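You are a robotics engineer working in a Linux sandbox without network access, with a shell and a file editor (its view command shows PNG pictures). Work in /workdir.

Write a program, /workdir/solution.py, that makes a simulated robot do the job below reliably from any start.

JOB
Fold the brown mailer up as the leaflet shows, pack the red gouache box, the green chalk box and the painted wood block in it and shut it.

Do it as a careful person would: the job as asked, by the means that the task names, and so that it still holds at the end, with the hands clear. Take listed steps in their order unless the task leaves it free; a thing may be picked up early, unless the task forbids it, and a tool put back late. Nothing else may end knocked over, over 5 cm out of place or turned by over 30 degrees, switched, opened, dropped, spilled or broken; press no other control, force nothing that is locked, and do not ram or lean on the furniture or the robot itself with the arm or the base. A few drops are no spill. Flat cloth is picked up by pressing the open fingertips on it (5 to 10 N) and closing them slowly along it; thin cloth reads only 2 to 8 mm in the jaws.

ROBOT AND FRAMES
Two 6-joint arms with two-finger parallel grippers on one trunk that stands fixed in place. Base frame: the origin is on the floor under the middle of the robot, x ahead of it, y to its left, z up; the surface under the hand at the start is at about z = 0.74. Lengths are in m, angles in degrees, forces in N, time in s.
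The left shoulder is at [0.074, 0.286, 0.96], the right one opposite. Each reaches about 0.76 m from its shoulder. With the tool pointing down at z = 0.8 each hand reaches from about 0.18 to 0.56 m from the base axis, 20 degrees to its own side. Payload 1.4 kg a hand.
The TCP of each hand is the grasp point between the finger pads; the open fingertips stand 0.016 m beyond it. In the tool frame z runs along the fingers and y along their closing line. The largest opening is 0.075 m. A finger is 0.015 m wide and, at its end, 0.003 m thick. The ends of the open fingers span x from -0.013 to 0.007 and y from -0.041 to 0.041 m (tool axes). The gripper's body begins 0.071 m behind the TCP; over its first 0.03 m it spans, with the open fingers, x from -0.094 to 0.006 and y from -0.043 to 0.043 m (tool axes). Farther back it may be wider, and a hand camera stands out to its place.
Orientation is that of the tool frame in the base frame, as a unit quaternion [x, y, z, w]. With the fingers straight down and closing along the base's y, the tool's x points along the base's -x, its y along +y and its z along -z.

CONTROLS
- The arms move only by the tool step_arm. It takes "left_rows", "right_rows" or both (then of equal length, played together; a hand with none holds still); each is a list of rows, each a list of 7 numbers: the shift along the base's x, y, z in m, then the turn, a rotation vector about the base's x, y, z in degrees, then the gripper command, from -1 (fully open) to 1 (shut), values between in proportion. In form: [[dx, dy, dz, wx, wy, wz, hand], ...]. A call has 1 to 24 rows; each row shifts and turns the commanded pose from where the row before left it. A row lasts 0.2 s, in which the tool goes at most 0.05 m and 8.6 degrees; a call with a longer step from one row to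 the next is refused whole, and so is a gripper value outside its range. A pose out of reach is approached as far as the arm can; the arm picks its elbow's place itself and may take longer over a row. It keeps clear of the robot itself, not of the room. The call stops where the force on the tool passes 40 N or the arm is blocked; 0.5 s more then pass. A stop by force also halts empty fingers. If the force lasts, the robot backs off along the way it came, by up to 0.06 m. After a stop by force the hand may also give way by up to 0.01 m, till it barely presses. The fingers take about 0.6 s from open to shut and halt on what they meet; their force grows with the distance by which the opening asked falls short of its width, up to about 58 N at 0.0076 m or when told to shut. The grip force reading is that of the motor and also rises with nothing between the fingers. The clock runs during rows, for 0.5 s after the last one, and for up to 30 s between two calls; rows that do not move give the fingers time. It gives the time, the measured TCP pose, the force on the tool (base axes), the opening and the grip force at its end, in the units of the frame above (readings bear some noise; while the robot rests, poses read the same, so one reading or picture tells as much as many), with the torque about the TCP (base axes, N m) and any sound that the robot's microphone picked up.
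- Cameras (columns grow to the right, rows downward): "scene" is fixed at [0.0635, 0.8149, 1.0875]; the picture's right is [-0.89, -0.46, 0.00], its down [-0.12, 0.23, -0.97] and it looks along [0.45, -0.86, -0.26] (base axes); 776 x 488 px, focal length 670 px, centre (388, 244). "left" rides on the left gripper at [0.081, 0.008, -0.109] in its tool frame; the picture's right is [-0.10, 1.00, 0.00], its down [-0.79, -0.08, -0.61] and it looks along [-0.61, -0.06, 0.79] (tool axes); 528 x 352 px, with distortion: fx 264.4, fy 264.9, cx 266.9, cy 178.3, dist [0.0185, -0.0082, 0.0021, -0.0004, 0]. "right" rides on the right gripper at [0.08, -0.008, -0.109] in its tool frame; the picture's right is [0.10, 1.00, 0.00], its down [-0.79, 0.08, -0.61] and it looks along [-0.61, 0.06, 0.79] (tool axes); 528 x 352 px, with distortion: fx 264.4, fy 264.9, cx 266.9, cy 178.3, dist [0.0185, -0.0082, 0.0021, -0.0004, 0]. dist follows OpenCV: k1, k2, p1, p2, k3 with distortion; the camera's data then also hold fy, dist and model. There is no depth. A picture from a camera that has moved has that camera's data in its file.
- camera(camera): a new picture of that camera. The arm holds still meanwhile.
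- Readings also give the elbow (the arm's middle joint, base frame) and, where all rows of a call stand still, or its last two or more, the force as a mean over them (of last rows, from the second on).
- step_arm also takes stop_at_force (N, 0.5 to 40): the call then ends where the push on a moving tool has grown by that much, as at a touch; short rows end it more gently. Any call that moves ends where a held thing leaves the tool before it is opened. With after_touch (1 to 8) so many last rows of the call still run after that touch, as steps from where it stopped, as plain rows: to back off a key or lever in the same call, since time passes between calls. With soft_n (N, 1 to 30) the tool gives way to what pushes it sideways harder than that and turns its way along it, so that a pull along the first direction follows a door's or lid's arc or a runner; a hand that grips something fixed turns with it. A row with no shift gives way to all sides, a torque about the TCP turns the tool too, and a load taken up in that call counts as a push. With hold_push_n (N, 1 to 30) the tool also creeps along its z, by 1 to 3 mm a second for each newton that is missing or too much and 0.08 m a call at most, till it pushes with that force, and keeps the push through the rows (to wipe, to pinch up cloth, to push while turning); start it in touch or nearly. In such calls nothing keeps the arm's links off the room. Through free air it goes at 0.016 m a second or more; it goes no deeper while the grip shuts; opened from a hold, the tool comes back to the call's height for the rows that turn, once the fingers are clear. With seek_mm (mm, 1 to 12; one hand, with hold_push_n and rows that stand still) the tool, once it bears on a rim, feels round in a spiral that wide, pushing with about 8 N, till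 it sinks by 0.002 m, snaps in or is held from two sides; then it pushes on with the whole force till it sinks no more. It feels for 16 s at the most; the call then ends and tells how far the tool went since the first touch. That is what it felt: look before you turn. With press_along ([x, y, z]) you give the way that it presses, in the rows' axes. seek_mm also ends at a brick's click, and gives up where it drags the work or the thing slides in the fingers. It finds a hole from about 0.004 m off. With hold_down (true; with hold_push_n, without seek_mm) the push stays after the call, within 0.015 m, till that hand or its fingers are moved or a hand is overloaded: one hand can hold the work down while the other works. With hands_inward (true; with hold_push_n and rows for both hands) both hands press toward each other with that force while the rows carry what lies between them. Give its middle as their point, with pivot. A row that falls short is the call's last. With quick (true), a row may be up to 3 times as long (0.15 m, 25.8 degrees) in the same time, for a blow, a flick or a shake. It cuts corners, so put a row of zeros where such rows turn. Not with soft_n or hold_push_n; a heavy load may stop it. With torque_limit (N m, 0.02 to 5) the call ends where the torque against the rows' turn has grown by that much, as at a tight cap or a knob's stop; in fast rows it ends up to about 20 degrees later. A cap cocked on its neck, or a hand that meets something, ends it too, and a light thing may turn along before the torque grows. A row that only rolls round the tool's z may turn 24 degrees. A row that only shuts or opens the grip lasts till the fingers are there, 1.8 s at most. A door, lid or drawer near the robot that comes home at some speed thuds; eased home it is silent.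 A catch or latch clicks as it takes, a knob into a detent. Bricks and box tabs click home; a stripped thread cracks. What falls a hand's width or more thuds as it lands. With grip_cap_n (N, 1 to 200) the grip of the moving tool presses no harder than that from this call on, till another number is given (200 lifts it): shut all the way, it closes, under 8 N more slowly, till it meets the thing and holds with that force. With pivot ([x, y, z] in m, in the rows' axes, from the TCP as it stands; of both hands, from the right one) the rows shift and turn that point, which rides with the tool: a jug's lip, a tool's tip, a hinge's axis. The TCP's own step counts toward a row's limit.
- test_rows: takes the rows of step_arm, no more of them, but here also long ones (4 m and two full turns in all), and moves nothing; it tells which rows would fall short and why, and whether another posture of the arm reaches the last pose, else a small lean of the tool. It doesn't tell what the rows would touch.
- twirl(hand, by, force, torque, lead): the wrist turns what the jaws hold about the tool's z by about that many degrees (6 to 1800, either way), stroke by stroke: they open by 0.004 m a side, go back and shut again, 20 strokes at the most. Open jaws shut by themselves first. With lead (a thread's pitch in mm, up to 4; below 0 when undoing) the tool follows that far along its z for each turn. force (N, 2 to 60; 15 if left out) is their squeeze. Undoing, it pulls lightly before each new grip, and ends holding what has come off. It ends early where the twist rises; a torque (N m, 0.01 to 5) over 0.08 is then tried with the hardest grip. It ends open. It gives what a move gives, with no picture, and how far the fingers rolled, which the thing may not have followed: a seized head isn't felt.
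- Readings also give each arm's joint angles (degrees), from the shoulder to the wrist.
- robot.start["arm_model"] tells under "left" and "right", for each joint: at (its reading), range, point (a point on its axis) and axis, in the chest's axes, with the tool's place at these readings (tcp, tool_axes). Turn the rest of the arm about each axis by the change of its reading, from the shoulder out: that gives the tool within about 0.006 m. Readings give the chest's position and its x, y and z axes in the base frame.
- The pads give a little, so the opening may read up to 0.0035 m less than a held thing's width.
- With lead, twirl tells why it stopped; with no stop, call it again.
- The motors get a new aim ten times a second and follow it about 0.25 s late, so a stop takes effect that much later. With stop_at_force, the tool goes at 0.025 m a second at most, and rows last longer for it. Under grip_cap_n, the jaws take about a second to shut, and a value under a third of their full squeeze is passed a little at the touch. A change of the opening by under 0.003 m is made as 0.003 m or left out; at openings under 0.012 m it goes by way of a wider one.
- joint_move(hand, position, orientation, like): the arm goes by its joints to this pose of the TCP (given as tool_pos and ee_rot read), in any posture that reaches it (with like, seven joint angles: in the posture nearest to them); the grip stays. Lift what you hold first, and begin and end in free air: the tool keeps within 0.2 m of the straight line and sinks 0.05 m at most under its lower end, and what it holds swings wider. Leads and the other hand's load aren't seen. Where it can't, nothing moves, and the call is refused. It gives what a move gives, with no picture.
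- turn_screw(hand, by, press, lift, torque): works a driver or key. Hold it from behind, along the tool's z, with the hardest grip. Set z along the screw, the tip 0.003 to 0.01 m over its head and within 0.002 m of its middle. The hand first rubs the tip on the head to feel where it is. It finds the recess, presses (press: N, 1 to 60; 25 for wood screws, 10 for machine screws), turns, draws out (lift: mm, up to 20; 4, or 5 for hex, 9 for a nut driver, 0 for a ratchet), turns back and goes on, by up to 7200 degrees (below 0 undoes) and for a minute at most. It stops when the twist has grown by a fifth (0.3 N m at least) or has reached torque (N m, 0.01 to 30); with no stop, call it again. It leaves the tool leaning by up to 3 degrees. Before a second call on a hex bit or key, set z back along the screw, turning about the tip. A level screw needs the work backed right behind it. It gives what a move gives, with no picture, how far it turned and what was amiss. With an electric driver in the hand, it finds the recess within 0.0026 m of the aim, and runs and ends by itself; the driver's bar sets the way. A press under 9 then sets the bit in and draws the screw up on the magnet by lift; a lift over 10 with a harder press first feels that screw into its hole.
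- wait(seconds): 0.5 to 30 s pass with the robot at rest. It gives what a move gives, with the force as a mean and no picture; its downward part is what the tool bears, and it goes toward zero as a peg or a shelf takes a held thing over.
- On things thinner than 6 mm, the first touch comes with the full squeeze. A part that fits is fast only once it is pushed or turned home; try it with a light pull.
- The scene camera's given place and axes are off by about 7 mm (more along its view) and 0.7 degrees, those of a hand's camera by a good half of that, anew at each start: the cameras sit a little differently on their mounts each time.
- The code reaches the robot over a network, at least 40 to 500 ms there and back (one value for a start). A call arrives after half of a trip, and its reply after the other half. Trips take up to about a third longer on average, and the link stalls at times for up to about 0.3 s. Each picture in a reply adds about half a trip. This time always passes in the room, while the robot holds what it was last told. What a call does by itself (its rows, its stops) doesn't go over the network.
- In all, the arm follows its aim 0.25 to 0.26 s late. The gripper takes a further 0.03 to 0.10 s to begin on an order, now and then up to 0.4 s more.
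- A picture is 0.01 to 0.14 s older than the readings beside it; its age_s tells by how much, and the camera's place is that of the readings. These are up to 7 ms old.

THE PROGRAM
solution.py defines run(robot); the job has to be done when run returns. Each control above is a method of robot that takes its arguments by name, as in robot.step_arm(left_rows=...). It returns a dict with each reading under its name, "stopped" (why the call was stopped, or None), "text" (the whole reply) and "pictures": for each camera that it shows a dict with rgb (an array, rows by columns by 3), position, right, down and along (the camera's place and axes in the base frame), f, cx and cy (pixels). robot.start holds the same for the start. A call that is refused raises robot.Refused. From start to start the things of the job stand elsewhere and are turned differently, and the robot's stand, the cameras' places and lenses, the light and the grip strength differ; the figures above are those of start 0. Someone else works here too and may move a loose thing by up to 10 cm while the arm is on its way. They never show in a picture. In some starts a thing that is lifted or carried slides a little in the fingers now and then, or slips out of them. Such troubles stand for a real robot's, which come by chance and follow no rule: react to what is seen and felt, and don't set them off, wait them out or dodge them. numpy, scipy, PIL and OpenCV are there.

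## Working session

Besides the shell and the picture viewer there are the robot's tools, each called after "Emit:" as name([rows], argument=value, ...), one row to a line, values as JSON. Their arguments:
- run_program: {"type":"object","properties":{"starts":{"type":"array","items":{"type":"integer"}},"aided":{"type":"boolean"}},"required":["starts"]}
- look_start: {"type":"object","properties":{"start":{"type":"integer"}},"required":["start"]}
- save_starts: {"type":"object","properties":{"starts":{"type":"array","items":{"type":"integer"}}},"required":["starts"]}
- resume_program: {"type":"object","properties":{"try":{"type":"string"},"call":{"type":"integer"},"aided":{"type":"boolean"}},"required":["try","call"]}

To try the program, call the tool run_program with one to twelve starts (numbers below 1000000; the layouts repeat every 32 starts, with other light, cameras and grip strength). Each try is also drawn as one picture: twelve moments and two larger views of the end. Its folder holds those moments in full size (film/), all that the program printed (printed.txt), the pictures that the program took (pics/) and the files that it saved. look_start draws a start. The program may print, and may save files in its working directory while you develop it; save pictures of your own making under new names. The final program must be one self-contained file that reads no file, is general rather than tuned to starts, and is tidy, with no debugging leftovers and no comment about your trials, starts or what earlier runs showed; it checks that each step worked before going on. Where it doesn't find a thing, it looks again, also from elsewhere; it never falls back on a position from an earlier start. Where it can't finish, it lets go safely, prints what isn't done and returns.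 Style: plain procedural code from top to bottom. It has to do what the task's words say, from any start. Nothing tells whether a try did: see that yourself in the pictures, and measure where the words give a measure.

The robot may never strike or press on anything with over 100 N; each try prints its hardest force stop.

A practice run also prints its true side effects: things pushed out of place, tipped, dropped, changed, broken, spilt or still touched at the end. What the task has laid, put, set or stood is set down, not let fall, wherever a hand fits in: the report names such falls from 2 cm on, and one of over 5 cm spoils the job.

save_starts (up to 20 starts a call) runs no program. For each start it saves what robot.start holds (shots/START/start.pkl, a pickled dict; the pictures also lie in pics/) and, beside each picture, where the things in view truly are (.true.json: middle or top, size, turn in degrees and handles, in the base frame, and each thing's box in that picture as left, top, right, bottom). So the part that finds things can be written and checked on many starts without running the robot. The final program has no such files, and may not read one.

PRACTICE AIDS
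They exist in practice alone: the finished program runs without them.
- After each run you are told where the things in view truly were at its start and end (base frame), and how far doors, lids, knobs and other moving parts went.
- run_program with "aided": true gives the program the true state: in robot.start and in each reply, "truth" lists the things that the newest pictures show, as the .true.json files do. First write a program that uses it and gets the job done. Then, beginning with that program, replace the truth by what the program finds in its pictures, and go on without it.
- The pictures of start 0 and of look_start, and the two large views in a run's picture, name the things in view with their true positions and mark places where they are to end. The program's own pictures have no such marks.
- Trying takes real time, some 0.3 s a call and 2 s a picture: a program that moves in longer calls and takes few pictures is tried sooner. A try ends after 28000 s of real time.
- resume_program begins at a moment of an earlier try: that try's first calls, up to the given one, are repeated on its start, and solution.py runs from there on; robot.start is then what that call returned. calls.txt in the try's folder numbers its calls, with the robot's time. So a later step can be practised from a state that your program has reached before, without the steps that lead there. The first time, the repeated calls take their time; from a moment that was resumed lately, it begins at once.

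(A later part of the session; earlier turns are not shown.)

```bash
cd /workdir && sed -n 1,420p steps.py
```

```text
from vision import *

BOX_PLACE = np.array([386.0, 0, -90])
PACKING_PITCH = 33
EAR_FOLDED = 68
TUCK_STOP = 113       # the tuck's angle at which it meets the folded wings
TUCK_WAY = 45       # items keep within this of the box's middle, or the tuck may land on them


def place(hand, ahead, out, up):
    """Point given from the middle of the base panel: away from the robot, towards the hand's side, above the table."""
    x, y, yaw = state['box']
    return np.array([x, y, TABLE]) + rot_z(wrap(yaw, 90)) @ [ahead, hand * out, up]


def tool_axes(hand, lean, pitch=0, spin=0):
    """The body leans out to the hand's side by lean and back to the robot by pitch; spin turns the camera inwards."""
    return rot_x(-hand * lean) @ rot_y(-pitch) @ rot_z(hand * spin) @ DOWN


def key(hand, ahead, out, up, lean, pitch=0, spin=0, gap=0, finger=0, push=(0, 0, 0), contact=(0, 0, 0), tilt=0, **pace):
    """finger 1: the point is the tip of the outer finger, -1: of the inner one. push: ahead, out, up. tilt turns the tool as the lid turns in shutting."""
    rot = rot_z(wrap(state['box'][2], 90)) @ rot_y(-tilt) @ tool_axes(hand, lean, pitch, spin)
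    at = place(hand, ahead, out, up) - finger * hand * max(gap, 0) / 2 * rot[:, 1]
    return dict(at=at, rot=rot, gap=gap, push=place(hand, *push) - place(hand, 0, 0, 0), contact=contact, **pace)


def rise(hand, up=150):
    at = state[hand]['aim']['at']
    return [dict(push=np.zeros(3), at=at + [0, 0, 6]), dict(at=[at[0], at[1], max(TABLE + up, at[2] + 6)])]


def let_go(hand, gap=40, back=70):
    aim = state[hand]['aim']
    return [dict(gap=gap, push=np.zeros(3), rows=3), dict(at=aim['at'] - back * aim['rot'][:, 2])]


def aside(hand):
    return key(hand, -35, 200, 120, 20, 25)


def resting(hand):
    return dict(at=[350, 310 * hand, TABLE + 200], rot=tool_axes(hand, 10, 15))


def withdraw():
    """Lets go of whatever is held and takes both hands up and out of the way."""
    for hand in HANDS:
        state[hand]['aim']['gap'] = read_gap(hand)
        for keys in (lambda: let_go(hand, min(read_gap(hand) + 16, OPEN)), lambda: rise(hand, 255 if hand * read_tip(hand)[0][1] < 100 else 130),
                     lambda: [resting(hand)]):
            try:
                move(hand, *keys())
            except Trouble as trouble:
                print(trouble)
    regain_command()


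def need(fact, what):
    if not fact:
        raise Trouble(what)


def pinching(hand, layers):
    return abs(read_gap(hand) - CARD * layers) < 2.2


def look_with_both(x, y, out, up, lean, pitch, spin, gap=OPEN):
    move_both({hand: [dict(at=[x, y + hand * out, TABLE + up], rot=tool_axes(hand, lean, pitch, spin), gap=gap, push=np.zeros(3))] for hand in HANDS})
    return [take_picture(hand) for hand in HANDS]


def survey():
    """Finds the blank and calibrates both arms on its outline."""
    best = {hand: (0, None, None) for hand in HANDS}
    for view in [(340, 40, 190, 200, 0, 0, -50), (380, 40, 260, 190, 0, 0, -85), (310, 40, 150, 200, 0, 0, 0)]:
        for picture in look_with_both(*view):
            score, pose = search_blank(picture)
            if score > best[picture['hand']][0]:
                best[picture['hand']] = score, picture, pose
        if min(score for score, *_ in best.values()) > 0.5:
            break
    need(min(score for score, *_ in best.values()) > 0.35, 'the flat mailer was not found')
    views = [best[hand][1:] for hand in HANDS]
    pose = views[0][1]
    middle = pose[:2] + rot_z(pose[2])[:2, 1] * 60
    x, y = np.clip(middle[0], 370, 420), np.clip(middle[1], -30, 90)
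    for ahead, *view in [(-30, 120, 130, 35, 0, 0, 40), (20, 150, 130, 10, -5, -70, 0), (-40, 110, 110, 15, 15, -25, 20),
                         (10, 110, 110, 45, -10, 20, 60), (-30, 110, 60, 40, 5, -10, 0), (30, 170, 70, 5, 20, -80, 0),
                         (20, 130, 170, 20, 10, -45, 75), (-20, 190, 60, 0, 0, -20, 30), (-10, 150, 90, 15, -5, -40, 0)]:
        views += [(picture, None) for picture in look_with_both(x + ahead, y, *view)]
    pose, arms, agreeing = calibrate(views, pose)
    note('agree %s' % np.array(agreeing))
    need(np.percentile(agreeing, 30) > 20, 'the pictures of the flat mailer do not agree')
    for hand, arm in arms.items():
        state[hand].update(arm)
        state[hand]['aim']['at'], state[hand]['aim']['rot'] = true_tip(hand, state[hand]['joints'])
    state.update(box=pose, folds={}, items={}, packed=set(), table=table_seen([picture for picture, _ in views]))
    note('survey')
    return True


def find_items(items, views=1):
    """Looks over both sides of the table, from one place after the other, until these items are found."""
    best = {item: (0.5, None) for item in items}
    for count, view in enumerate([(300, 0, 340, 200, 0, 0, 0), (390, 0, 250, 200, 0, 0, 65), (420, 0, 400, 170, 0, 0, -70), (300, 0, 220, 170, 0, 10, -15)], 1):
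        pictures = look_with_both(*view)
        state['table'] |= table_seen(pictures)
        for item in items:
            for picture in pictures:
                score, pose = search_item(item, picture, [430, 320 * picture['hand']], 310)
                if score > best[item][0]:
                    best[item] = score, fit_item(item, picture, pose)[0]
        if count >= views and min(score for score, _ in best.values()) > 0.7:
            break
    for item, (_, pose) in best.items():
        need(pose is not None, 'the %s was not found' % item)
        state['items'][item] = pose
    state['found'] = best


def grip_axes(heading, pitch):
    return rot_z(heading) @ rot_y(-pitch) @ DOWN


def over_item(pose, heading, pitch, up, gap, back=0, **pace):
    return dict(at=[pose[0] - back * cos(heading), pose[1] - back * sin(heading), TABLE + up], rot=grip_axes(heading, pitch), gap=gap, push=np.zeros(3), **pace)


def above_item(pose, heading, pitch):
    return over_item(pose, heading, pitch, 55, OPEN, min(20, 10 + 0.8 * pitch))


def room_at(hand, *points):
    """The least room that the arm has at these points: in its joints, beside the robot's platform and beside the standing box."""
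    room, sizes = [], np.array([45, 45, 45, 25, 25, 15])
    for point in points:
        parts = point['at'] + np.array([(89, 0, -136), (-44, 0, -182), (-90, 0, -80), (-90, 55, -70), (-90, -55, -70), (0, 0, 0)]) @ point['rot'].T
        room += [inverse(hand, point['at'] - FINGER_TIP * point['rot'][:, 2], point['rot'])[1] - 8,
                 (np.hypot(np.maximum(parts[:, 0] - 150, 0), np.maximum(parts[:, 2] - 893, 0)) - sizes).min()]
        if state['folds']:
            room.append((np.linalg.norm(np.maximum(abs(parts[:, :2] - state['box'][:2]) - [62, 145], 0), axis=1) - sizes).min() + 5)
    return min(room)


def room_at_item(hand, pose, heading, pitch):
    return room_at(hand, over_item(pose, heading, pitch, 7, 0), above_item(pose, heading, pitch))


def other_items(item):
    return {other: pose for other, pose in state['items'].items() if other != item and other not in state['packed']}


def room_beside(item, points):
    """The least distance of these points from the other items on the table."""
    return min([(abs((points - pose[:2]) @ rot_z(pose[2])[:2, :2]) - np.divide(ITEMS[other][:2], 2)).max(-1).min()
                for other, pose in other_items(item).items()], default=OPEN)


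def open_table(hand, pose):
    return np.clip(pose[0], 360, 520), hand * np.clip(hand * pose[1], 330, 420)


def way_to_item(hand, pose, heading, pitch):
    return [over_item(open_table(hand, pose), heading / 2, 15, 110, OPEN), above_item(pose, heading, pitch)]


def toward_far_end(pose, off):
    return pose + off * rot_z(wrap(pose[2], 180))[:, 0]


def grip_for(hand, item):
    """Heading and pitch for taking an item by its long sides, with the pitch for packing if there is room, and how far off its middle.
    Close to the robot only the far end can be taken. None if no grip fits."""
    for off, first, least in [(0, PACKING_PITCH, 0), (ITEMS[item][0] / 2 - 13, PACKING_PITCH - 6, -8)]:
        pose = toward_far_end(state['items'][item], off)
        if room_beside(item, pose[:2] + np.outer([1, -1], rot_z(pose[2])[:2, 1]) * (OPEN / 2 + 2)) < 7:
            continue
        grips = [(pitch, room_at_item(hand, pose, heading, pitch), heading) for pitch in range(first, -30, -6) for heading in wrap(pose[2] + np.array([0, 180]))]
        for pitch, room, heading in sorted(grips, reverse=True):
            if room > least and in_reach(hand, *way_to_item(hand, pose, heading, pitch), over_item(pose, heading, pitch, 7, OPEN)):
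                return heading, pitch, off


def distance_from(mask):
    return MAP_CELL * cv2.distanceTransform(np.uint8(mask == 0), cv2.DIST_L2, 3)


def distance_to(pose):
    return np.linalg.norm(map_points()[..., :2] - pose[:2], axis=2)


def free_spot(hand, item, pitch):
    """A place beside the work at which the item can be set down with this pitch, and taken again for packing."""
    room = distance_from(state['work area'] | ~state['table'])
    for pose in other_items(item).values():
        room = np.minimum(room, distance_to(pose) - 45)
    points = map_points()[::3, ::3].reshape(-1, 3)
    merit = 6 * np.minimum(room[::3, ::3].ravel(), 65) - np.linalg.norm(points[:, :2] - [400, 370 * hand], axis=1)
    for spot in points[np.argsort(-merit)[:1500]] * [1, 1, 0]:
        if min(room_at_item(hand, spot, 0, tilt) for tilt in (pitch, PACKING_PITCH)) > 4 and in_reach(hand, *way_to_item(hand, spot, 0, PACKING_PITCH)):
            return spot
    return np.array([400, 370 * hand, 0])


def push_item(hand, item):
    """Where no grip fits, the flat of the shut fingers pushes the item towards a free place."""
    pose = state['items'][item]
    x, y, _ = free_spot(hand, item, PACKING_PITCH) - pose
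    waiting = over_item(open_table(hand, pose), 0, 15, 110, 0)
    stances = [(0, 0), (15, 0), (30, 0), (0, 25), (15, 20), (-20, 0), (40, 0), (0, 38)]       # the body leans over the item, and away from the robot
    for least, turn, (lean, away), spin in itertools.product((0, -20), sorted(range(-120, 121, 12), key=abs), stances, (90, -90)):
        axes = rot_z(np.degrees(np.arctan2(y, x)) + turn)
        way, half = axes[:2, 0], abs(axes[:2, 0] @ rot_z(pose[2])[:2, :2]) @ ITEMS[item][:2] / 2
        rot = rot_y(away) @ axes @ rot_y(lean) @ rot_z(spin) @ DOWN
        at = lambda along, up, **pace: dict(at=np.r_[pose[:2] + (along - half) * way, TABLE + up], rot=rot, **pace)
        keys = [at(0, 70), at(-20, 28, rows=4), at(-20, 8, step=4), at(55, 8, step=8), at(55, 70)]
        safe = room_beside(item, keys[2]['at'][:2]) > 20 and pose[0] + 55 * way[0] > min(pose[0], state['edge'] + 60)
        if safe and room_at(hand, *keys) > least and in_reach(hand, waiting, *keys):
            move(hand, *rise(hand, 55), waiting, *keys, waiting)
            note('pushed %d %d %d %d' % (turn, lean, away, spin), hand)
            return
    raise Trouble('the %s is out of reach' % item)


def holding(hand, item):
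    return abs(read_gap(hand) - ITEMS[item][1] + 1) < 5


def slipped(hand, item):
    if not holding(hand, item):
        print('The %s slipped out of the fingers' % item)
    return not holding(hand, item)


def pick_up(item):
    """Looks at the item from just above until it lies where the hand expects it, then takes it a little off the table."""
    for _ in range(8):
        pose = state['items'][item]
        hand = 1 if pose[1] > 0 else -1
        move(-hand, *rise(-hand, 130), resting(-hand))
        grip = grip_for(hand, item)
        if not grip:
            push_item(hand, item)
            find_items([item])
            continue
        heading, pitch, off = grip
        move(hand, *rise(hand, 55), *way_to_item(hand, toward_far_end(pose, off), heading, pitch), dict(rows=2))
        picture = take_picture(hand)
        score, seen = search_item(item, picture, pose, 130)
        if score < 0.5:
            note('lost %.2f' % score)
            move(hand, way_to_item(hand, pose, heading, pitch)[0])
            find_items([item])
            continue
        state['items'][item] = seen = fit_item(item, picture, seen)[0]
        note('hover', hand); state['hovered'](item, score, picture, grip)
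        if np.hypot(*(seen - pose)[:2]) > 15 or abs(wrap(seen[2] - heading, 180)) > 8:
            continue
        heading += wrap(seen[2] - heading, 180)
        over = lambda up, gap, **pace: over_item(toward_far_end(seen, off), heading, pitch, up, gap, -4 * (pitch == PACKING_PITCH), **pace)
        move(hand, over(28, OPEN, rows=3), over(7, OPEN, step=4), over(7, OPEN, rows=2), over(7, 0), dict(rows=6), grip_cap_n=12)
        note('grasp', hand)
        if holding(hand, item):
            move(hand, over(35, 0, rows=3), over_item(open_table(hand, pose), heading / 2, pitch, 35, 0, step=25))
            if not slipped(hand, item):
                return hand, pitch
        note('missed', hand)
        move(hand, dict(gap=OPEN))
    raise Trouble('the %s could not be picked up' % item)


def put_aside(item, hand, pitch):
    """Sets the item down on a free place beside the work, lying so that it can be taken for packing."""
    spot = free_spot(hand, item, pitch)
    move(hand, over_item(spot, 0, pitch, 35, 0, step=25))
    carried = not slipped(hand, item)
    move(hand, over_item(spot, 0, pitch, 16, 0, rows=2), over_item(spot, 0, pitch, 5, 0, step=3), dict(rows=2), dict(gap=OPEN), over_item(spot, 0, pitch, 120, OPEN))
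    note('parked', hand)
    state['items'][item] = spot
    if not carried:
        find_items([item])
    return carried


def blank_route():
    """Poses that take the blank crosswise, with the lid before one hand and the front wall before the other."""
    pose, hand, far = state['box'], state['lid_hand'], state['far']
    change = np.r_[[np.clip(far - 245, 355, 400), 20 - 70 * hand] - pose[:2], wrap(90 - 90 * hand - pose[2])]
    poses = pose + np.outer(np.linspace(0, 1, 4 + int(max(abs(change[2]) / 3, np.hypot(*change[:2]) / 8))), change)
    corners = np.vstack(CORNERS)[:, :2]
    for later in poses[1:]:
        later[0] -= max(0, on_blank(later, corners)[:, 0].max() - max(far, on_blank(pose, corners)[:, 0].max()))
    return poses


def mark_work_area():
    """Finds how far the table is free, and what part of it the folding needs."""
    x, y, _ = np.moveaxis(map_points(), -1, 0)
    state['edge'] = x[cv2.erode(np.uint8(state['table']), np.ones((7, 15))).sum(1) > 20].min() - 3 * MAP_CELL
    state['table'] |= (footprint(state['box']) > 0) | (np.min([distance_to(pose) for pose in state['items'].values()], 0) < 70)
    state['table'] = cv2.morphologyEx(np.uint8(state['table']), cv2.MORPH_CLOSE, np.ones((13, 13))) * (x > state['edge']) > 0
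    state['far'] = x[~state['table'] & (x > 560) & (abs(y - 20) < 170)].min(initial=800) - 15
    state['lid_hand'] = 1 if cos(state['box'][2]) > 0 else -1
    state['work area'] = sum(footprint(pose) for pose in blank_route()) + (distance_to(BOX_PLACE) < 245) + ((abs(x - 385) < 80) & (abs(y) < 285)) > 0
    state['surveyed']()


def clear_work_area(margin=55):
    find_items(ITEMS, views=2)
    if 'work area' not in state:
        mark_work_area()
    room = distance_from(state['work area'])
    return all([put_aside(item, *pick_up(item)) for item in ITEMS if room[distance_to(state['items'][item]) < MAP_CELL].min(initial=margin) < margin])


def standing_back():
    """After a look that did not show the mailer, and when a step keeps failing, the hands look from farther out."""
    return 45 * (state.get('vain looks', 0) % 3 or state['attempt'] in (6, 8))


def need_sight(found):
    state['vain looks'] = 0 if found else state.get('vain looks', 0) + 1
    need(found, 'the mailer was lost from sight')


def look_at_blank(guess):
    middle = guess[:2] + rot_z(guess[2])[:2, 1] * 60
    pictures = look_with_both(np.clip(middle[0] - 50, 310, 400), np.clip(middle[1], -30, 90), 130 + standing_back(), 190, 5, 0, -20, 0)
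    pose, _, agreeing = fit_mailer(pictures, guess, {}, reaches=(30, 20, 12, 6, 3), doubt=(40, 40, 15))
    if agreeing < 150:
        pose, _, agreeing = fit_mailer(pictures, max(map(search_blank, pictures), key=lambda match: match[0])[1], {})
    need_sight(agreeing > 100)
    state['box'] = pose
    note('seen %d' % agreeing)


def on_blank(pose, points):
    return np.asarray(points) @ rot_z(pose[2])[:2, :2].T + pose[:2]


def drag_blank(poses):
    """Two fingertips press on the blank, far apart, and take it through these poses."""
    spots = np.array([(side * u, v) for side in (1, -1) for u, v in [(113, -90), (113, 90), (108, 185), (125, 0), (200, 0)]])
    tracks = np.array([on_blank(pose, spots) for pose in poses])
    apart = tracks[:, :, None] - tracks[:, None]
    cost = {hand: (np.maximum(max(240, state['edge'] + 20) - tracks[..., 0], 0) + np.maximum(np.hypot(tracks[..., 0] - 60, tracks[..., 1] - 300 * hand) - 510, 0)).max(0)
            for hand in HANDS}
    merit = np.minimum(apart[..., 1].min(0), 260) - 4 * (cost[1][:, None] + cost[-1])
    chosen = dict(zip(HANDS, np.unravel_index(merit.argmax(), merit.shape)))

    def touch(hand, i, up, force=0, pull=(0, 0), **pace):
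        x, y = tracks[i, chosen[hand]]
        rot = tool_axes(hand, np.clip(22 - hand * y / 12, 0, 25), np.clip((x - 330) / 8, 0, 25), np.clip(x - 340, -70, 0))
        return dict(at=[x, y, TABLE + up], rot=rot, gap=0, push=[*pull, -force], **pace)

    def pulling(hand, i):
        way = tracks[i, chosen[hand]] - tracks[i - 1, chosen[hand]]
        return touch(hand, i, CARD, 8, 3.5 * way / (np.linalg.norm(way) + 0.3) + extra[hand])

    move_both({hand: [touch(hand, 0, 70), touch(hand, 0, 25), touch(hand, 0, 12, rows=2), touch(hand, 0, CARD, step=3), touch(hand, 0, CARD, 8, rows=3)] for hand in HANDS})
    extra = {hand: np.zeros(2) for hand in HANDS}
    for part in np.array_split(np.arange(1, len(poses)), 3) + [[-1, -1]]:
        move_both({hand: [pulling(hand, i) for i in part] for hand in HANDS})
        for hand in HANDS:
            extra[hand] = np.clip(extra[hand] + 0.12 * (state[hand]['aim']['at'] - read_tip(hand)[0])[:2], -3, 3)
    note('drag', 2)
    move_both({hand: [touch(hand, -1, CARD, 3, rows=2), touch(hand, -1, 10), touch(hand, -1, 70)] for hand in HANDS})
    state['box'] = poses[-1]


def turn_blank():
    for slack in (1, 1, 1, 1.3, 1.6, 2, 2):
        look_at_blank(state['box'])
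        poses = blank_route()
        turn, shift = abs(poses[-1, 2] - poses[0, 2]), np.hypot(*(poses[-1] - poses[0])[:2])
        if turn < 4 * slack and shift < 15 * slack:
            return True
        drag_blank(poses[:int(np.ceil(len(poses) / np.ceil(max(turn / 50, shift / 130))))])


def look_at_box(loose, views, farther={}):
    """Finds the mailer anew and gives the angles of the loose creases. A hand may stand farther out than the view says."""
    pictures, fits = [], []
    for ahead, out, *view in views:
        move_both({hand: [key(hand, ahead, out + farther.get(hand, 0) + standing_back(), *view)] for hand in HANDS})
        pictures += [take_picture(hand) for hand in HANDS]
    regain_command()
    for shift in [(0, 0, 0)] + [(80 * cos(angle), 80 * sin(angle), 0) for angle in range(0, 360, 45)]:
        pose = search_mailer(pictures, state['box'] + shift, state['folds'], [])[0] if any(shift) else state['box']
        fits.append(fit_mailer(pictures, *search_mailer(pictures, pose, state['folds'], loose), dict.fromkeys(loose, 8)))
        if fits[-1][2] > 75 * len(pictures):
            break
    pose, folds, _ = max(fits, key=lambda fit: fit[2])
    for name in loose:
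        folds[name] = search_crease(pictures, pose, folds, name)
    pose, folds, agreeing = fit_mailer(pictures, pose, folds, dict.fromkeys(loose, 2), reaches=(6, 3))
    pose, folds = state['looked'](pictures, loose, pose, folds, agreeing, len(fits))
    need_sight(agreeing > 30 * len(pictures))
    state.update(box=pose, folds=folds)
    return [folds[name] for name in loose]


def at_front_wall(hand, up, gap, **pace):
    return key(hand, -56.5, 45 + (up - 48) / 2, up, 35, 0, -90, gap, **pace)


def grip_front_wall(hand):
    move(hand, at_front_wall(hand, 125, 44), at_front_wall(hand, 48, 44, step=15), at_front_wall(hand, 48, 10, rows=4))
    shut(hand, 25)
    note('front', hand)
    need(pinching(hand, 1), 'the fingers missed the front wall')


def release_front_wall(hand):
    move(hand, at_front_wall(hand, 48, 40, rows=4), at_front_wall(hand, 125, 40), key(hand, -50, 200, 170, 30, 0, -85))


def way_to_place():
    change = BOX_PLACE - state['box']
```

```bash
cd /workdir && sed -n 420,760p steps.py
```

```text
    change = BOX_PLACE - state['box']
    return np.r_[change[:2], wrap(change[2])]


def check_box(loose, views=((-15, 150, 175, 3, 0, -85, OPEN), (-70, 150, 170, 10, 15, -50)), hand=None):
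    """Looks at the standing box. If it has strayed from where both arms reach it well, this hand or the nearer one takes it back there."""
    angles = look_at_box(loose, views)
    first, change = state['box'], way_to_place()
    if (np.hypot(*change[:2]) < 13 and abs(change[2]) < 5) or state['folds'].get('lid', 0) > 22:
        return angles
    hand, keys = hand or (1 if first[1] > 0 else -1), []
    grip_front_wall(hand)
    for t in np.linspace(0, 1, 6 + int(np.linalg.norm(change) / 8))[1:]:
        state['box'] = first + t * change
        keys.append(at_front_wall(hand, 48, 0))
    move(hand, *keys, dict(rows=2))
    release_front_wall(hand)
    note('centred', hand)
    return look_at_box(loose, views)


def hold(hand, ahead, out, lean, pitch=0, spin=0, force=15, over=110):
    k = lambda up, **more: key(hand, ahead, out, up, lean, pitch, spin, **more)
    return [k(over), k(25), k(12, rows=2), k(CARD, step=3), k(CARD, push=(0, 0, -force), rows=3)]


def trailing(hand):
    """How far the fingertips are from their aim: ahead, out, up."""
    return (read_tip(hand)[0] - state[hand]['aim']['at']) @ rot_z(wrap(state['box'][2], 90)) * [1, hand, 1]


def lift_edge(hand, ahead, hinge, length, pitch=0, top=68):
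    """Presses a finger's pad against the edge of a flat flap and takes it up, so that it stays off the table. If the edge slips off, takes it anew."""
    edge = hinge + length
    k = lambda out, up, lean=10, **more: key(hand, ahead, out, up + 6 * sin(pitch), lean, pitch, gap=60, finger=1, **more)

    def arc(a, force=12, **pace):
        return k(hinge + length * cos(a), length * sin(a) + floor, 10 - min(a, 26), push=(0, -force * cos(a), -force * sin(a) / 2), **pace)

    for down in (10, 11, 12):
        move(hand, k(edge + 16, 45), k(edge + 16, 20), k(edge + 16, 7, rows=2), k(edge + 16, 0, step=3), k(edge + 16, 0, push=(0, 0, -down), rows=4),
             k(edge, 0, push=(0, -6, -down), step=3), k(edge, 0, push=(0, -12, 1 - down), rows=4))
        note('press', hand)
        at_edge, floor = trailing(hand)[1] > -16, min(trailing(hand)[2], 0)
        if at_edge:
            move(hand, arc(1, rows=6), arc(14, rows=8), arc(28, rows=4))
        if trailing(hand)[1] > -20:
            move(hand, *[arc(a, np.interp(a, [28, 60], [12, 8])) for a in range(32, top + 1, 4)])
        note('top', hand)
        slipped = at_edge and trailing(hand)[1] < -7.5
        move(hand, dict(push=np.zeros(3), rows=3), k(edge + 16, 50, rows=4))
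        if not slipped:
            return


def settle(hand):
    """Leans harder by as much as the fingertips trail their aim."""
    aim = state[hand]['aim']
    move(hand, dict(push=aim['push'] + np.clip((aim['at'] - read_tip(hand)[0]) * [0.3, 0.3, 0.5], -4, 4), rows=2))


def look_at_walls():
    return look_at_box(['front', 'back'], [(-70, 190, 190, 15, 15, -50)], {state['lid_hand']: 100})


def start_front_wall():
    """Lifts the front wall's edge off the table, so that a finger can get under it later."""
    hand = state['lid_hand']
    if 'front' in state['folds'] and look_at_walls()[0] > 12:
        return True
    state['folds']['front'] = 25
    move_both({hand: hold(hand, 10, 10, 42, force=20), -hand: [key(-hand, 25, 150, 120, 8, gap=60)]})
    lift_edge(-hand, 25, 56.5, 68.5)
    move(hand, *rise(hand, 60))


def on_wall(hand, angle, lean, reach=52, **more):
    """Shut fingertips on the outside of the front or back wall as it stands at this angle."""
    return key(hand, 20, 56.5 + reach * cos(angle) + 3 * sin(angle), 1.5 + reach * sin(angle) - 3 * cos(angle), lean, **more)


def overfold_wall(hand, first, leans):
    """Folds a wall far past upright, as it springs back by about two fifths."""
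    lean = lambda angle: np.interp(angle, [40, 95], leans)
    move(hand, *[on_wall(hand, a, lean(a), push=np.interp(a, [30, 140], [0, 4]) * np.array([0, -sin(a), cos(a)])) for a in np.linspace(first, 142, 13)])
    pause(5)
    note('dwelt', hand)
    move(hand, *[on_wall(hand, a, leans[1]) for a in np.linspace(142, 70, 8)[1:]])


def pull_lid_up(hand):
    """Takes the tuck and pulls the lid and the back wall up with it, so that they stay off the table."""
    def holding_tuck(back, slope, gap=0, beyond=0, pull=2, **pace):
        out, up = 56.5 + 178.8 * cos(back) + (44 + beyond) * cos(slope), 1.5 + 178.8 * sin(back) + (44 + beyond) * sin(slope)
        return key(hand, 0, out, up, 90 - slope, 20, gap=gap, push=(0, pull * cos(back), pull * sin(back)), **pace)

    move_both({hand: [key(hand, 0, 320, 90, 10)], -hand: [key(-hand, 0, 130, 100, 20)]})
    move(-hand, *hold(-hand, -20, -165, 38, force=18, over=80))
    lift_edge(hand, 0, 235.3, 63.7)
    move(-hand, *rise(-hand, 40), *hold(-hand, 0, 25, 55, force=18, over=70))
    move(hand, holding_tuck(0, 42, 70, 61, 0), holding_tuck(0, 42, 70, 4, 0, step=12), holding_tuck(0, 42, 10, pull=0, rows=6))
    shut(hand, 25)
    note('pinch', hand)
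    need(pinching(hand, 1), 'the fingers missed the tuck')
    move(hand, *[holding_tuck(*shape) for shape in np.linspace((0, 42), (85, 72), 17)[1:]])
    note('up', hand)
    pause(2)
    move(hand, *[holding_tuck(*shape, pull=1) for shape in np.linspace((85, 72), (45, 52), 7)[1:]], holding_tuck(45, 52, 40, pull=0, rows=4), holding_tuck(45, 52, 40, 45, 0))
    note('let go', hand)


def fold_back_wall():
    hand = state['lid_hand']
    angle = state['folds'].get('back', 0) > 10 and look_at_walls()[1]
    if angle > 62:
        return True
    state['folds'].update(back=81, tuck=8)
    if angle < 10:
        pull_lid_up(hand)
    else:
        move(-hand, *hold(-hand, 0, 25, 55, force=18, over=90))
    move(hand, key(hand, 10, 325, 150, 45), key(hand, 10, 310, 36, 60), key(hand, 10, 200, 24, 62), on_wall(hand, 35, 62, step=12))
    note('under', hand)
    overfold_wall(hand, 45, (62, 40))
    move(hand, key(hand, 10, 190, 60, 40), key(hand, 0, 280, 120, 30))
    move(-hand, key(-hand, 0, 25, CARD + 3, 55, rows=3), key(-hand, 0, 120, 70, 55))
    note('free', hand)


def over_lid(hand):
    """The way of the hand on the lid's side over the standing lid to the middle of the box."""
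    return [key(hand, 0, 240, 270, 25, 35), key(hand, 0, 0, 275, 10, 38), key(hand, 0, -25, 200, 0, 30)]


def fold_front_wall():
    hand = -state['lid_hand']
    if state['folds']['front'] > 62 and look_at_walls()[0] > 62:
        return True
    state['folds']['front'] = 81
    move(hand, key(hand, 20, 240, 90, 40))
    move(-hand, *over_lid(-hand), key(-hand, -20, -20, 40, 0, 30), *hold(-hand, -20, 20, 0, 30, over=30))
    note('hold', -hand)
    move(hand, key(hand, 20, 150, 60, 45), key(hand, 20, 145, 25, 45), key(hand, 20, 140, 8, 45), on_wall(hand, 10, 45, 58, rows=2))
    overfold_wall(hand, 25, (48, 48))
    move(hand, key(hand, 10, 130, 110, 30), key(hand, 0, 260, 130, 30))
    move(-hand, *rise(-hand, 30), key(-hand, -20, -20, 60, 0, 30), *over_lid(-hand)[::-1])
    note('free', hand)


def turn_box():
    """Takes the front wall and turns the box so that the lid is at the far side."""
    hand = state['lid_hand']
    if abs(wrap(state['box'][2] + 90)) < 45:
        check_box(['front', 'back'])
        return True
    grip = lambda up, gap, out=-58, **more: key(hand, -35, out, up, 0, 20, gap=gap, **more)
    move_both({hand: over_lid(hand), -hand: [key(-hand, 0, 330, 150, 20)]})
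    move(hand, grip(110, 0, -20), grip(110, 70, -52), grip(42, 70, -52), grip(42, 10, -56, rows=5))
    shut(hand, 25)
    note('grip', hand)
    need(pinching(hand, 1), 'the fingers missed the front wall')
    first, aim = state['box'], state[hand]['aim']
    change = way_to_place()
    middle = np.r_[first[:2], 0]
    move(hand, *[dict(at=middle + np.r_[t * change[:2], 0] + rot_z(t * change[2]) @ (aim['at'] - middle), rot=rot_z(t * change[2]) @ aim['rot'])
                 for t in np.linspace(0, 1, 21)[1:]])
    state['box'] = first + change
    move(hand, dict(gap=40, rows=4), *rise(hand, 130))
    note('turned', hand)


def on_ear(end, angle, wall, up, reach=38):
    """A point just outside the ear of the back wall (end 1) or of the front wall (end -1): ahead, out, up."""
    inward = reach * sin(angle) - 4 * cos(angle)
    return end * (56.5 + up * cos(wall) - inward * sin(wall)), 87.4 + reach * cos(angle) + 4 * sin(angle), 1.5 + up * sin(wall) + inward * cos(wall)


def sweep_back_ear(hand):
    """The push stays low, where it folds the ear sooner than its wall."""
    def sweeping(a):
        tip = on_ear(1, a, np.interp(a, [90, 168], [80, 60]), np.interp(a, [30, 80, 115, 150], [21, 28, 28, 23]), np.interp(a, [20, 60, 100, 140], [30, 23, 23, 35]))
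        return key(hand, *tip, np.interp(a, [70, 130], [58, 46]), np.interp(a, [20, 120], [-6, 35]), np.interp(a, [60, 130], [0, 35]))

    move(hand, key(hand, 20, 220, 80, 50, 10), key(hand, 92, 190, 35, 58, 0), key(hand, 90, 120, 23, 58, -3, step=15))
    for part in np.split(np.linspace(0, 160, 24), 6):
        move(hand, *map(sweeping, part))
        note('sweep', hand)
    settle(hand)
    pause(3)
    note('dwelt', hand)
    move(hand, *map(sweeping, (145, 130, 110, 90)), key(hand, 5, 150, 55, 50, 25, 10))
    note('free', hand)


def erect_back_wall(hand):
    """A fingertip behind the lid's wing brings the back wall up again."""
    on_wing = lambda angle, out=115, **more: key(hand, 60 + 120 * cos(angle), out, 120 * sin(angle), 58, 12, **more)
    move(hand, key(hand, 40, 230, 100, 50, 10), on_wing(40, 190), *map(on_wing, range(40, 93, 4)), dict(rows=3))
    move(hand, on_wing(68, step=8), on_wing(68, 200), aside(hand))
    state['folds']['back'] = 79
    note('erect', hand)


def pinch_front_ear(hand):
    """One finger sweeps the ear round, then both pinch it against the wall."""
    def far_finger(ahead, out, up, gap, pitch=0, spin=-90, **more):
        return key(hand, ahead, out, up, 49, pitch, spin, gap, finger=1, **more)

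    sweeping = lambda a, *pose, **pace: far_finger(*on_ear(-1, a, 82, 24, np.interp(a, [30, 70], [41, 33])), *pose, **pace)
    move(hand, far_finger(0, 190, 70, 0, 0), far_finger(-65, 165, 35, 0, 5, -100), far_finger(-85, 150, 28, 0, 10, -112), far_finger(-85, 131, 26, 0, 15, -112, step=15),
         *[sweeping(a, 0, 20, -112) for a in np.linspace(0, 56, 8)])
    note('sweep', hand)
    move(hand, sweeping(56, 0))
    note('turn', hand)
    move(hand, sweeping(56, 60, rows=10))
    note('open', hand)
    for part in np.split(np.linspace(62, 115, 9), 3):
        move(hand, *[sweeping(a, 60) for a in part])
        note('sweep', hand)
    move(hand, far_finger(-32, 60, 22, 40, rows=4), far_finger(-51, 56, 22, 10, rows=5), dict(rows=6))
    note('over', hand)
    move(hand, far_finger(-25, 70, 22, 50, rows=5), far_finger(-22, 100, 22, 54, rows=3), far_finger(-22, 150, 70, 54))
    note('free', hand)


def sweep_ears(hand):
    """The other hand holds the base down while this one folds the ears that still stand out."""
    folds, front, back = state['folds'], ('front ear', -hand), ('back ear', -hand)
    inside = lambda ahead, up, out=52, **more: key(-hand, ahead, out, up, 10, 30, -25, **more)
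    move_both({-hand: [inside(-30, 105), *hold(-hand, 3, 52, 10, 30, -25, over=60)], hand: [key(hand, -20, 190, 120, 30, 20)]})
    note('hold', -hand)
    if folds['back'] < 73:
        erect_back_wall(hand)
    if folds.get(back, 0) <= EAR_FOLDED:
        folds[back] = 86
        sweep_back_ear(hand)
    if folds.get(front, 0) <= EAR_FOLDED:
        folds[front] = 86
        pinch_front_ear(hand)
    erect_back_wall(hand)
    move(-hand, inside(3, 10, rows=2), inside(0, 60), inside(-30, 105, 60), aside(-hand))


def fold_ears(hand):
    ears = [('front ear', -hand), ('back ear', -hand)]
    if ears[1] in state['folds'] and min(check_box(['front', 'back', *ears])[2:]) > EAR_FOLDED:
        return True
    sweep_ears(hand)


def bearing(hand, ahead, top, gap, pitch=47, force=0, drag=0, out=87.4, share=1, lean=0, **more):
    """Fingers astride a side of the box; ahead, out and top are the place of the palm's edge."""
    return key(hand, *([ahead, out, top] - tool_axes(hand, lean, pitch) @ PALM * [1, hand, 1]), lean, pitch,
               gap=gap, push=(drag, 0, -force), contact=share * PALM, **more)


def hold_astride(hand, force):
    k = lambda up, **more: key(hand, 0, 84, up, 3, 30, gap=50, **more)
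    return [key(hand, -25, 87, 105, 3, 32, gap=50), k(65), k(25), k(12, rows=2), k(CARD, step=3), k(CARD, push=(0, 0, -force), rows=3)]


def draw_ears_down(hand):
    """Stands both walls upright: the palm drags the front ear along, then the fingers draw the back ear down."""
    move(hand, dict(push=np.zeros(3), rows=2), bearing(hand, -61, 86, 34, 42), bearing(hand, -61, 82, 28, 53), bearing(hand, -61, 73, 28, 53, step=3),
         bearing(hand, -61, 73, 28, 53, 3, rows=2))
    move(hand, bearing(hand, -46, 70, 28, 53, 4, 1, step=4))
    note('drag', hand)
    move(hand, bearing(hand, -46, 70, 0, 53, 4, rows=3), dict(rows=4), grip_cap_n=14)
    move(hand, bearing(hand, -46, 69, 0, 41, 16, share=0.6, rows=6), dict(rows=2))
    note('stroke', hand)


def astride(hand, outer, inner, ahead=0, pitch=32, **more):
    """outer, inner: the tips of the two fingers at a side wall, as out and up."""
    (out, up), (across, higher) = np.add(outer, inner) / 2, np.subtract(inner, outer)
    return key(hand, ahead, out, up, np.degrees(np.arctan2(higher, -across)), pitch, gap=np.hypot(across, higher), **more)


def scoop_side(hand):
    scooping = lambda angle: key(hand, -10, 90.7 + 108 * cos(angle), 1.5 + 108 * sin(angle), 48, 15 + angle / 6, gap=np.clip(angle - 35, 0, 52), finger=-1)
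    move(hand, key(hand, -10, 275, 45, 48, 15), key(hand, -10, 270, 25, 48, 15, rows=4), key(hand, -10, 252, 8, 48, 15, rows=4), dict(scooping(3), step=12),
         *map(scooping, range(10, 86, 5)), astride(hand, (99, 58), (62, 102), rows=3))
    note('in', hand)


def gather_side(hand):
    """Takes up a side that has been rolled before and has sprung half open."""
    move(hand, astride(hand, (215, 90), (170, 140), -10, 25), astride(hand, (175, 25), (140, 90), -10, 25, step=15), astride(hand, (130, 40), (95, 105), -5, 28, step=8),
         astride(hand, (99, 52), (60, 105), step=8))
    note('gather', hand)


def press_crest(hand):
    """The palm bears on the crest of the rolled side while the fingers knead it, till the tabs click into their slots."""
    crest = lambda top, gap, force=0, out=87, **more: bearing(hand, -40, top + relief, gap, 47, force, out=out, **more)
    relief = 0
    move(hand, astride(hand, (95, 36), (66, 36), 28, 47, rows=3), crest(82, 24, out=84, rows=3), crest(76, 24, 5, 84, rows=3), crest(75, 24, 12, 86, rows=2), grip_cap_n=50)
    # squeeze, then for each stroke: top, gap, force, out, lean, rows
    kneading = [(50, (75, 0, 14, 89, 0, 4)), (4, (74, 0, 14, 90, 0, 3), (72, 0, 28, 92, 0, 4), (72, 0, 28, 88, -7, 5)), (50, (72, 18, 28, 92, 0, 4)),
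                (50, (72, 0, 24, 87, -3, 4)), (12, (72, 0, 28, 82, -8, 5)), (50, (72, 20, 24, 78, -7, 6))]
    for squeeze, *strokes in 3 * kneading:
        move(hand, *[crest(*shape, lean=lean, rows=rows) for *shape, lean, rows in strokes], dict(rows=2 if squeeze == 50 else 3), grip_cap_n=squeeze)
        note('crest', hand)
        if state['clicks'] or read_gap(hand) < 2 * CARD:
            return
        relief += max(0, reading(hand, 'contact_force')[2] - 29)


def leave_side(hand):
    move(hand, dict(push=np.zeros(3), gap=max(26, state[hand]['aim']['gap']), rows=5), key(hand, 5, 87.3, 70, 0, 40, gap=32), key(hand, -25, 87.3, 105, 0, 35, gap=32), aside(hand))


def fold_side(hand):
    """First lifts the side's edge off the table, so that a finger can get under it. Then rolls the side over the ears and locks it."""
    outer, top, inner = [(name, -hand) for name in ('outer', 'top', 'inner')]
    clicked = state['folds'].get(top) == 90
    check_box([outer, inner] if inner in state['folds'] else ['front', 'back'], hand=-hand)
    folds = state['folds']
    wall, rolled = folds.get(outer, 0), folds.get(inner, 0)
    if clicked and wall > 75:
        folds.update({outer: 90, inner: 90})
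        return True
    if wall < 25 and folds.get(top):       # a wall that stays down is held by ears that stick out
        folds.update({top: 0, ('front ear', -hand): 60, ('back ear', -hand): 60})
        return sweep_ears(hand)
    flat = wall < 25 and 76 * sin(wall) + 70 * sin(wall + rolled) < 16
    move_both({-hand: hold_astride(-hand, 20 if flat else 15), hand: [key(hand, -15, 220, 120, 15, 20, gap=60)]})
    note('hold', -hand)
    if flat:
        folds.update({outer: 0, inner: 15})
        lift_edge(hand, -10, 165, 72.5, 25, 76)
        leave_side(-hand)
        return False
    (gather_side if wall >= 25 else scoop_side)(hand)
    folds.update({outer: 50, top: 30, inner: 73})
    state['clicks'] = 0
    move(hand, astride(hand, (99, 52), (48, 86), 5, 35, rows=3))
    note('level', hand)
    if folds.get(('top', hand)) != 90:
        draw_ears_down(-hand)
    move(hand, astride(hand, (99, 48), (46, 62), 15, 40, rows=3), astride(hand, (98, 42), (50, 46), 26, 46, rows=3))
```

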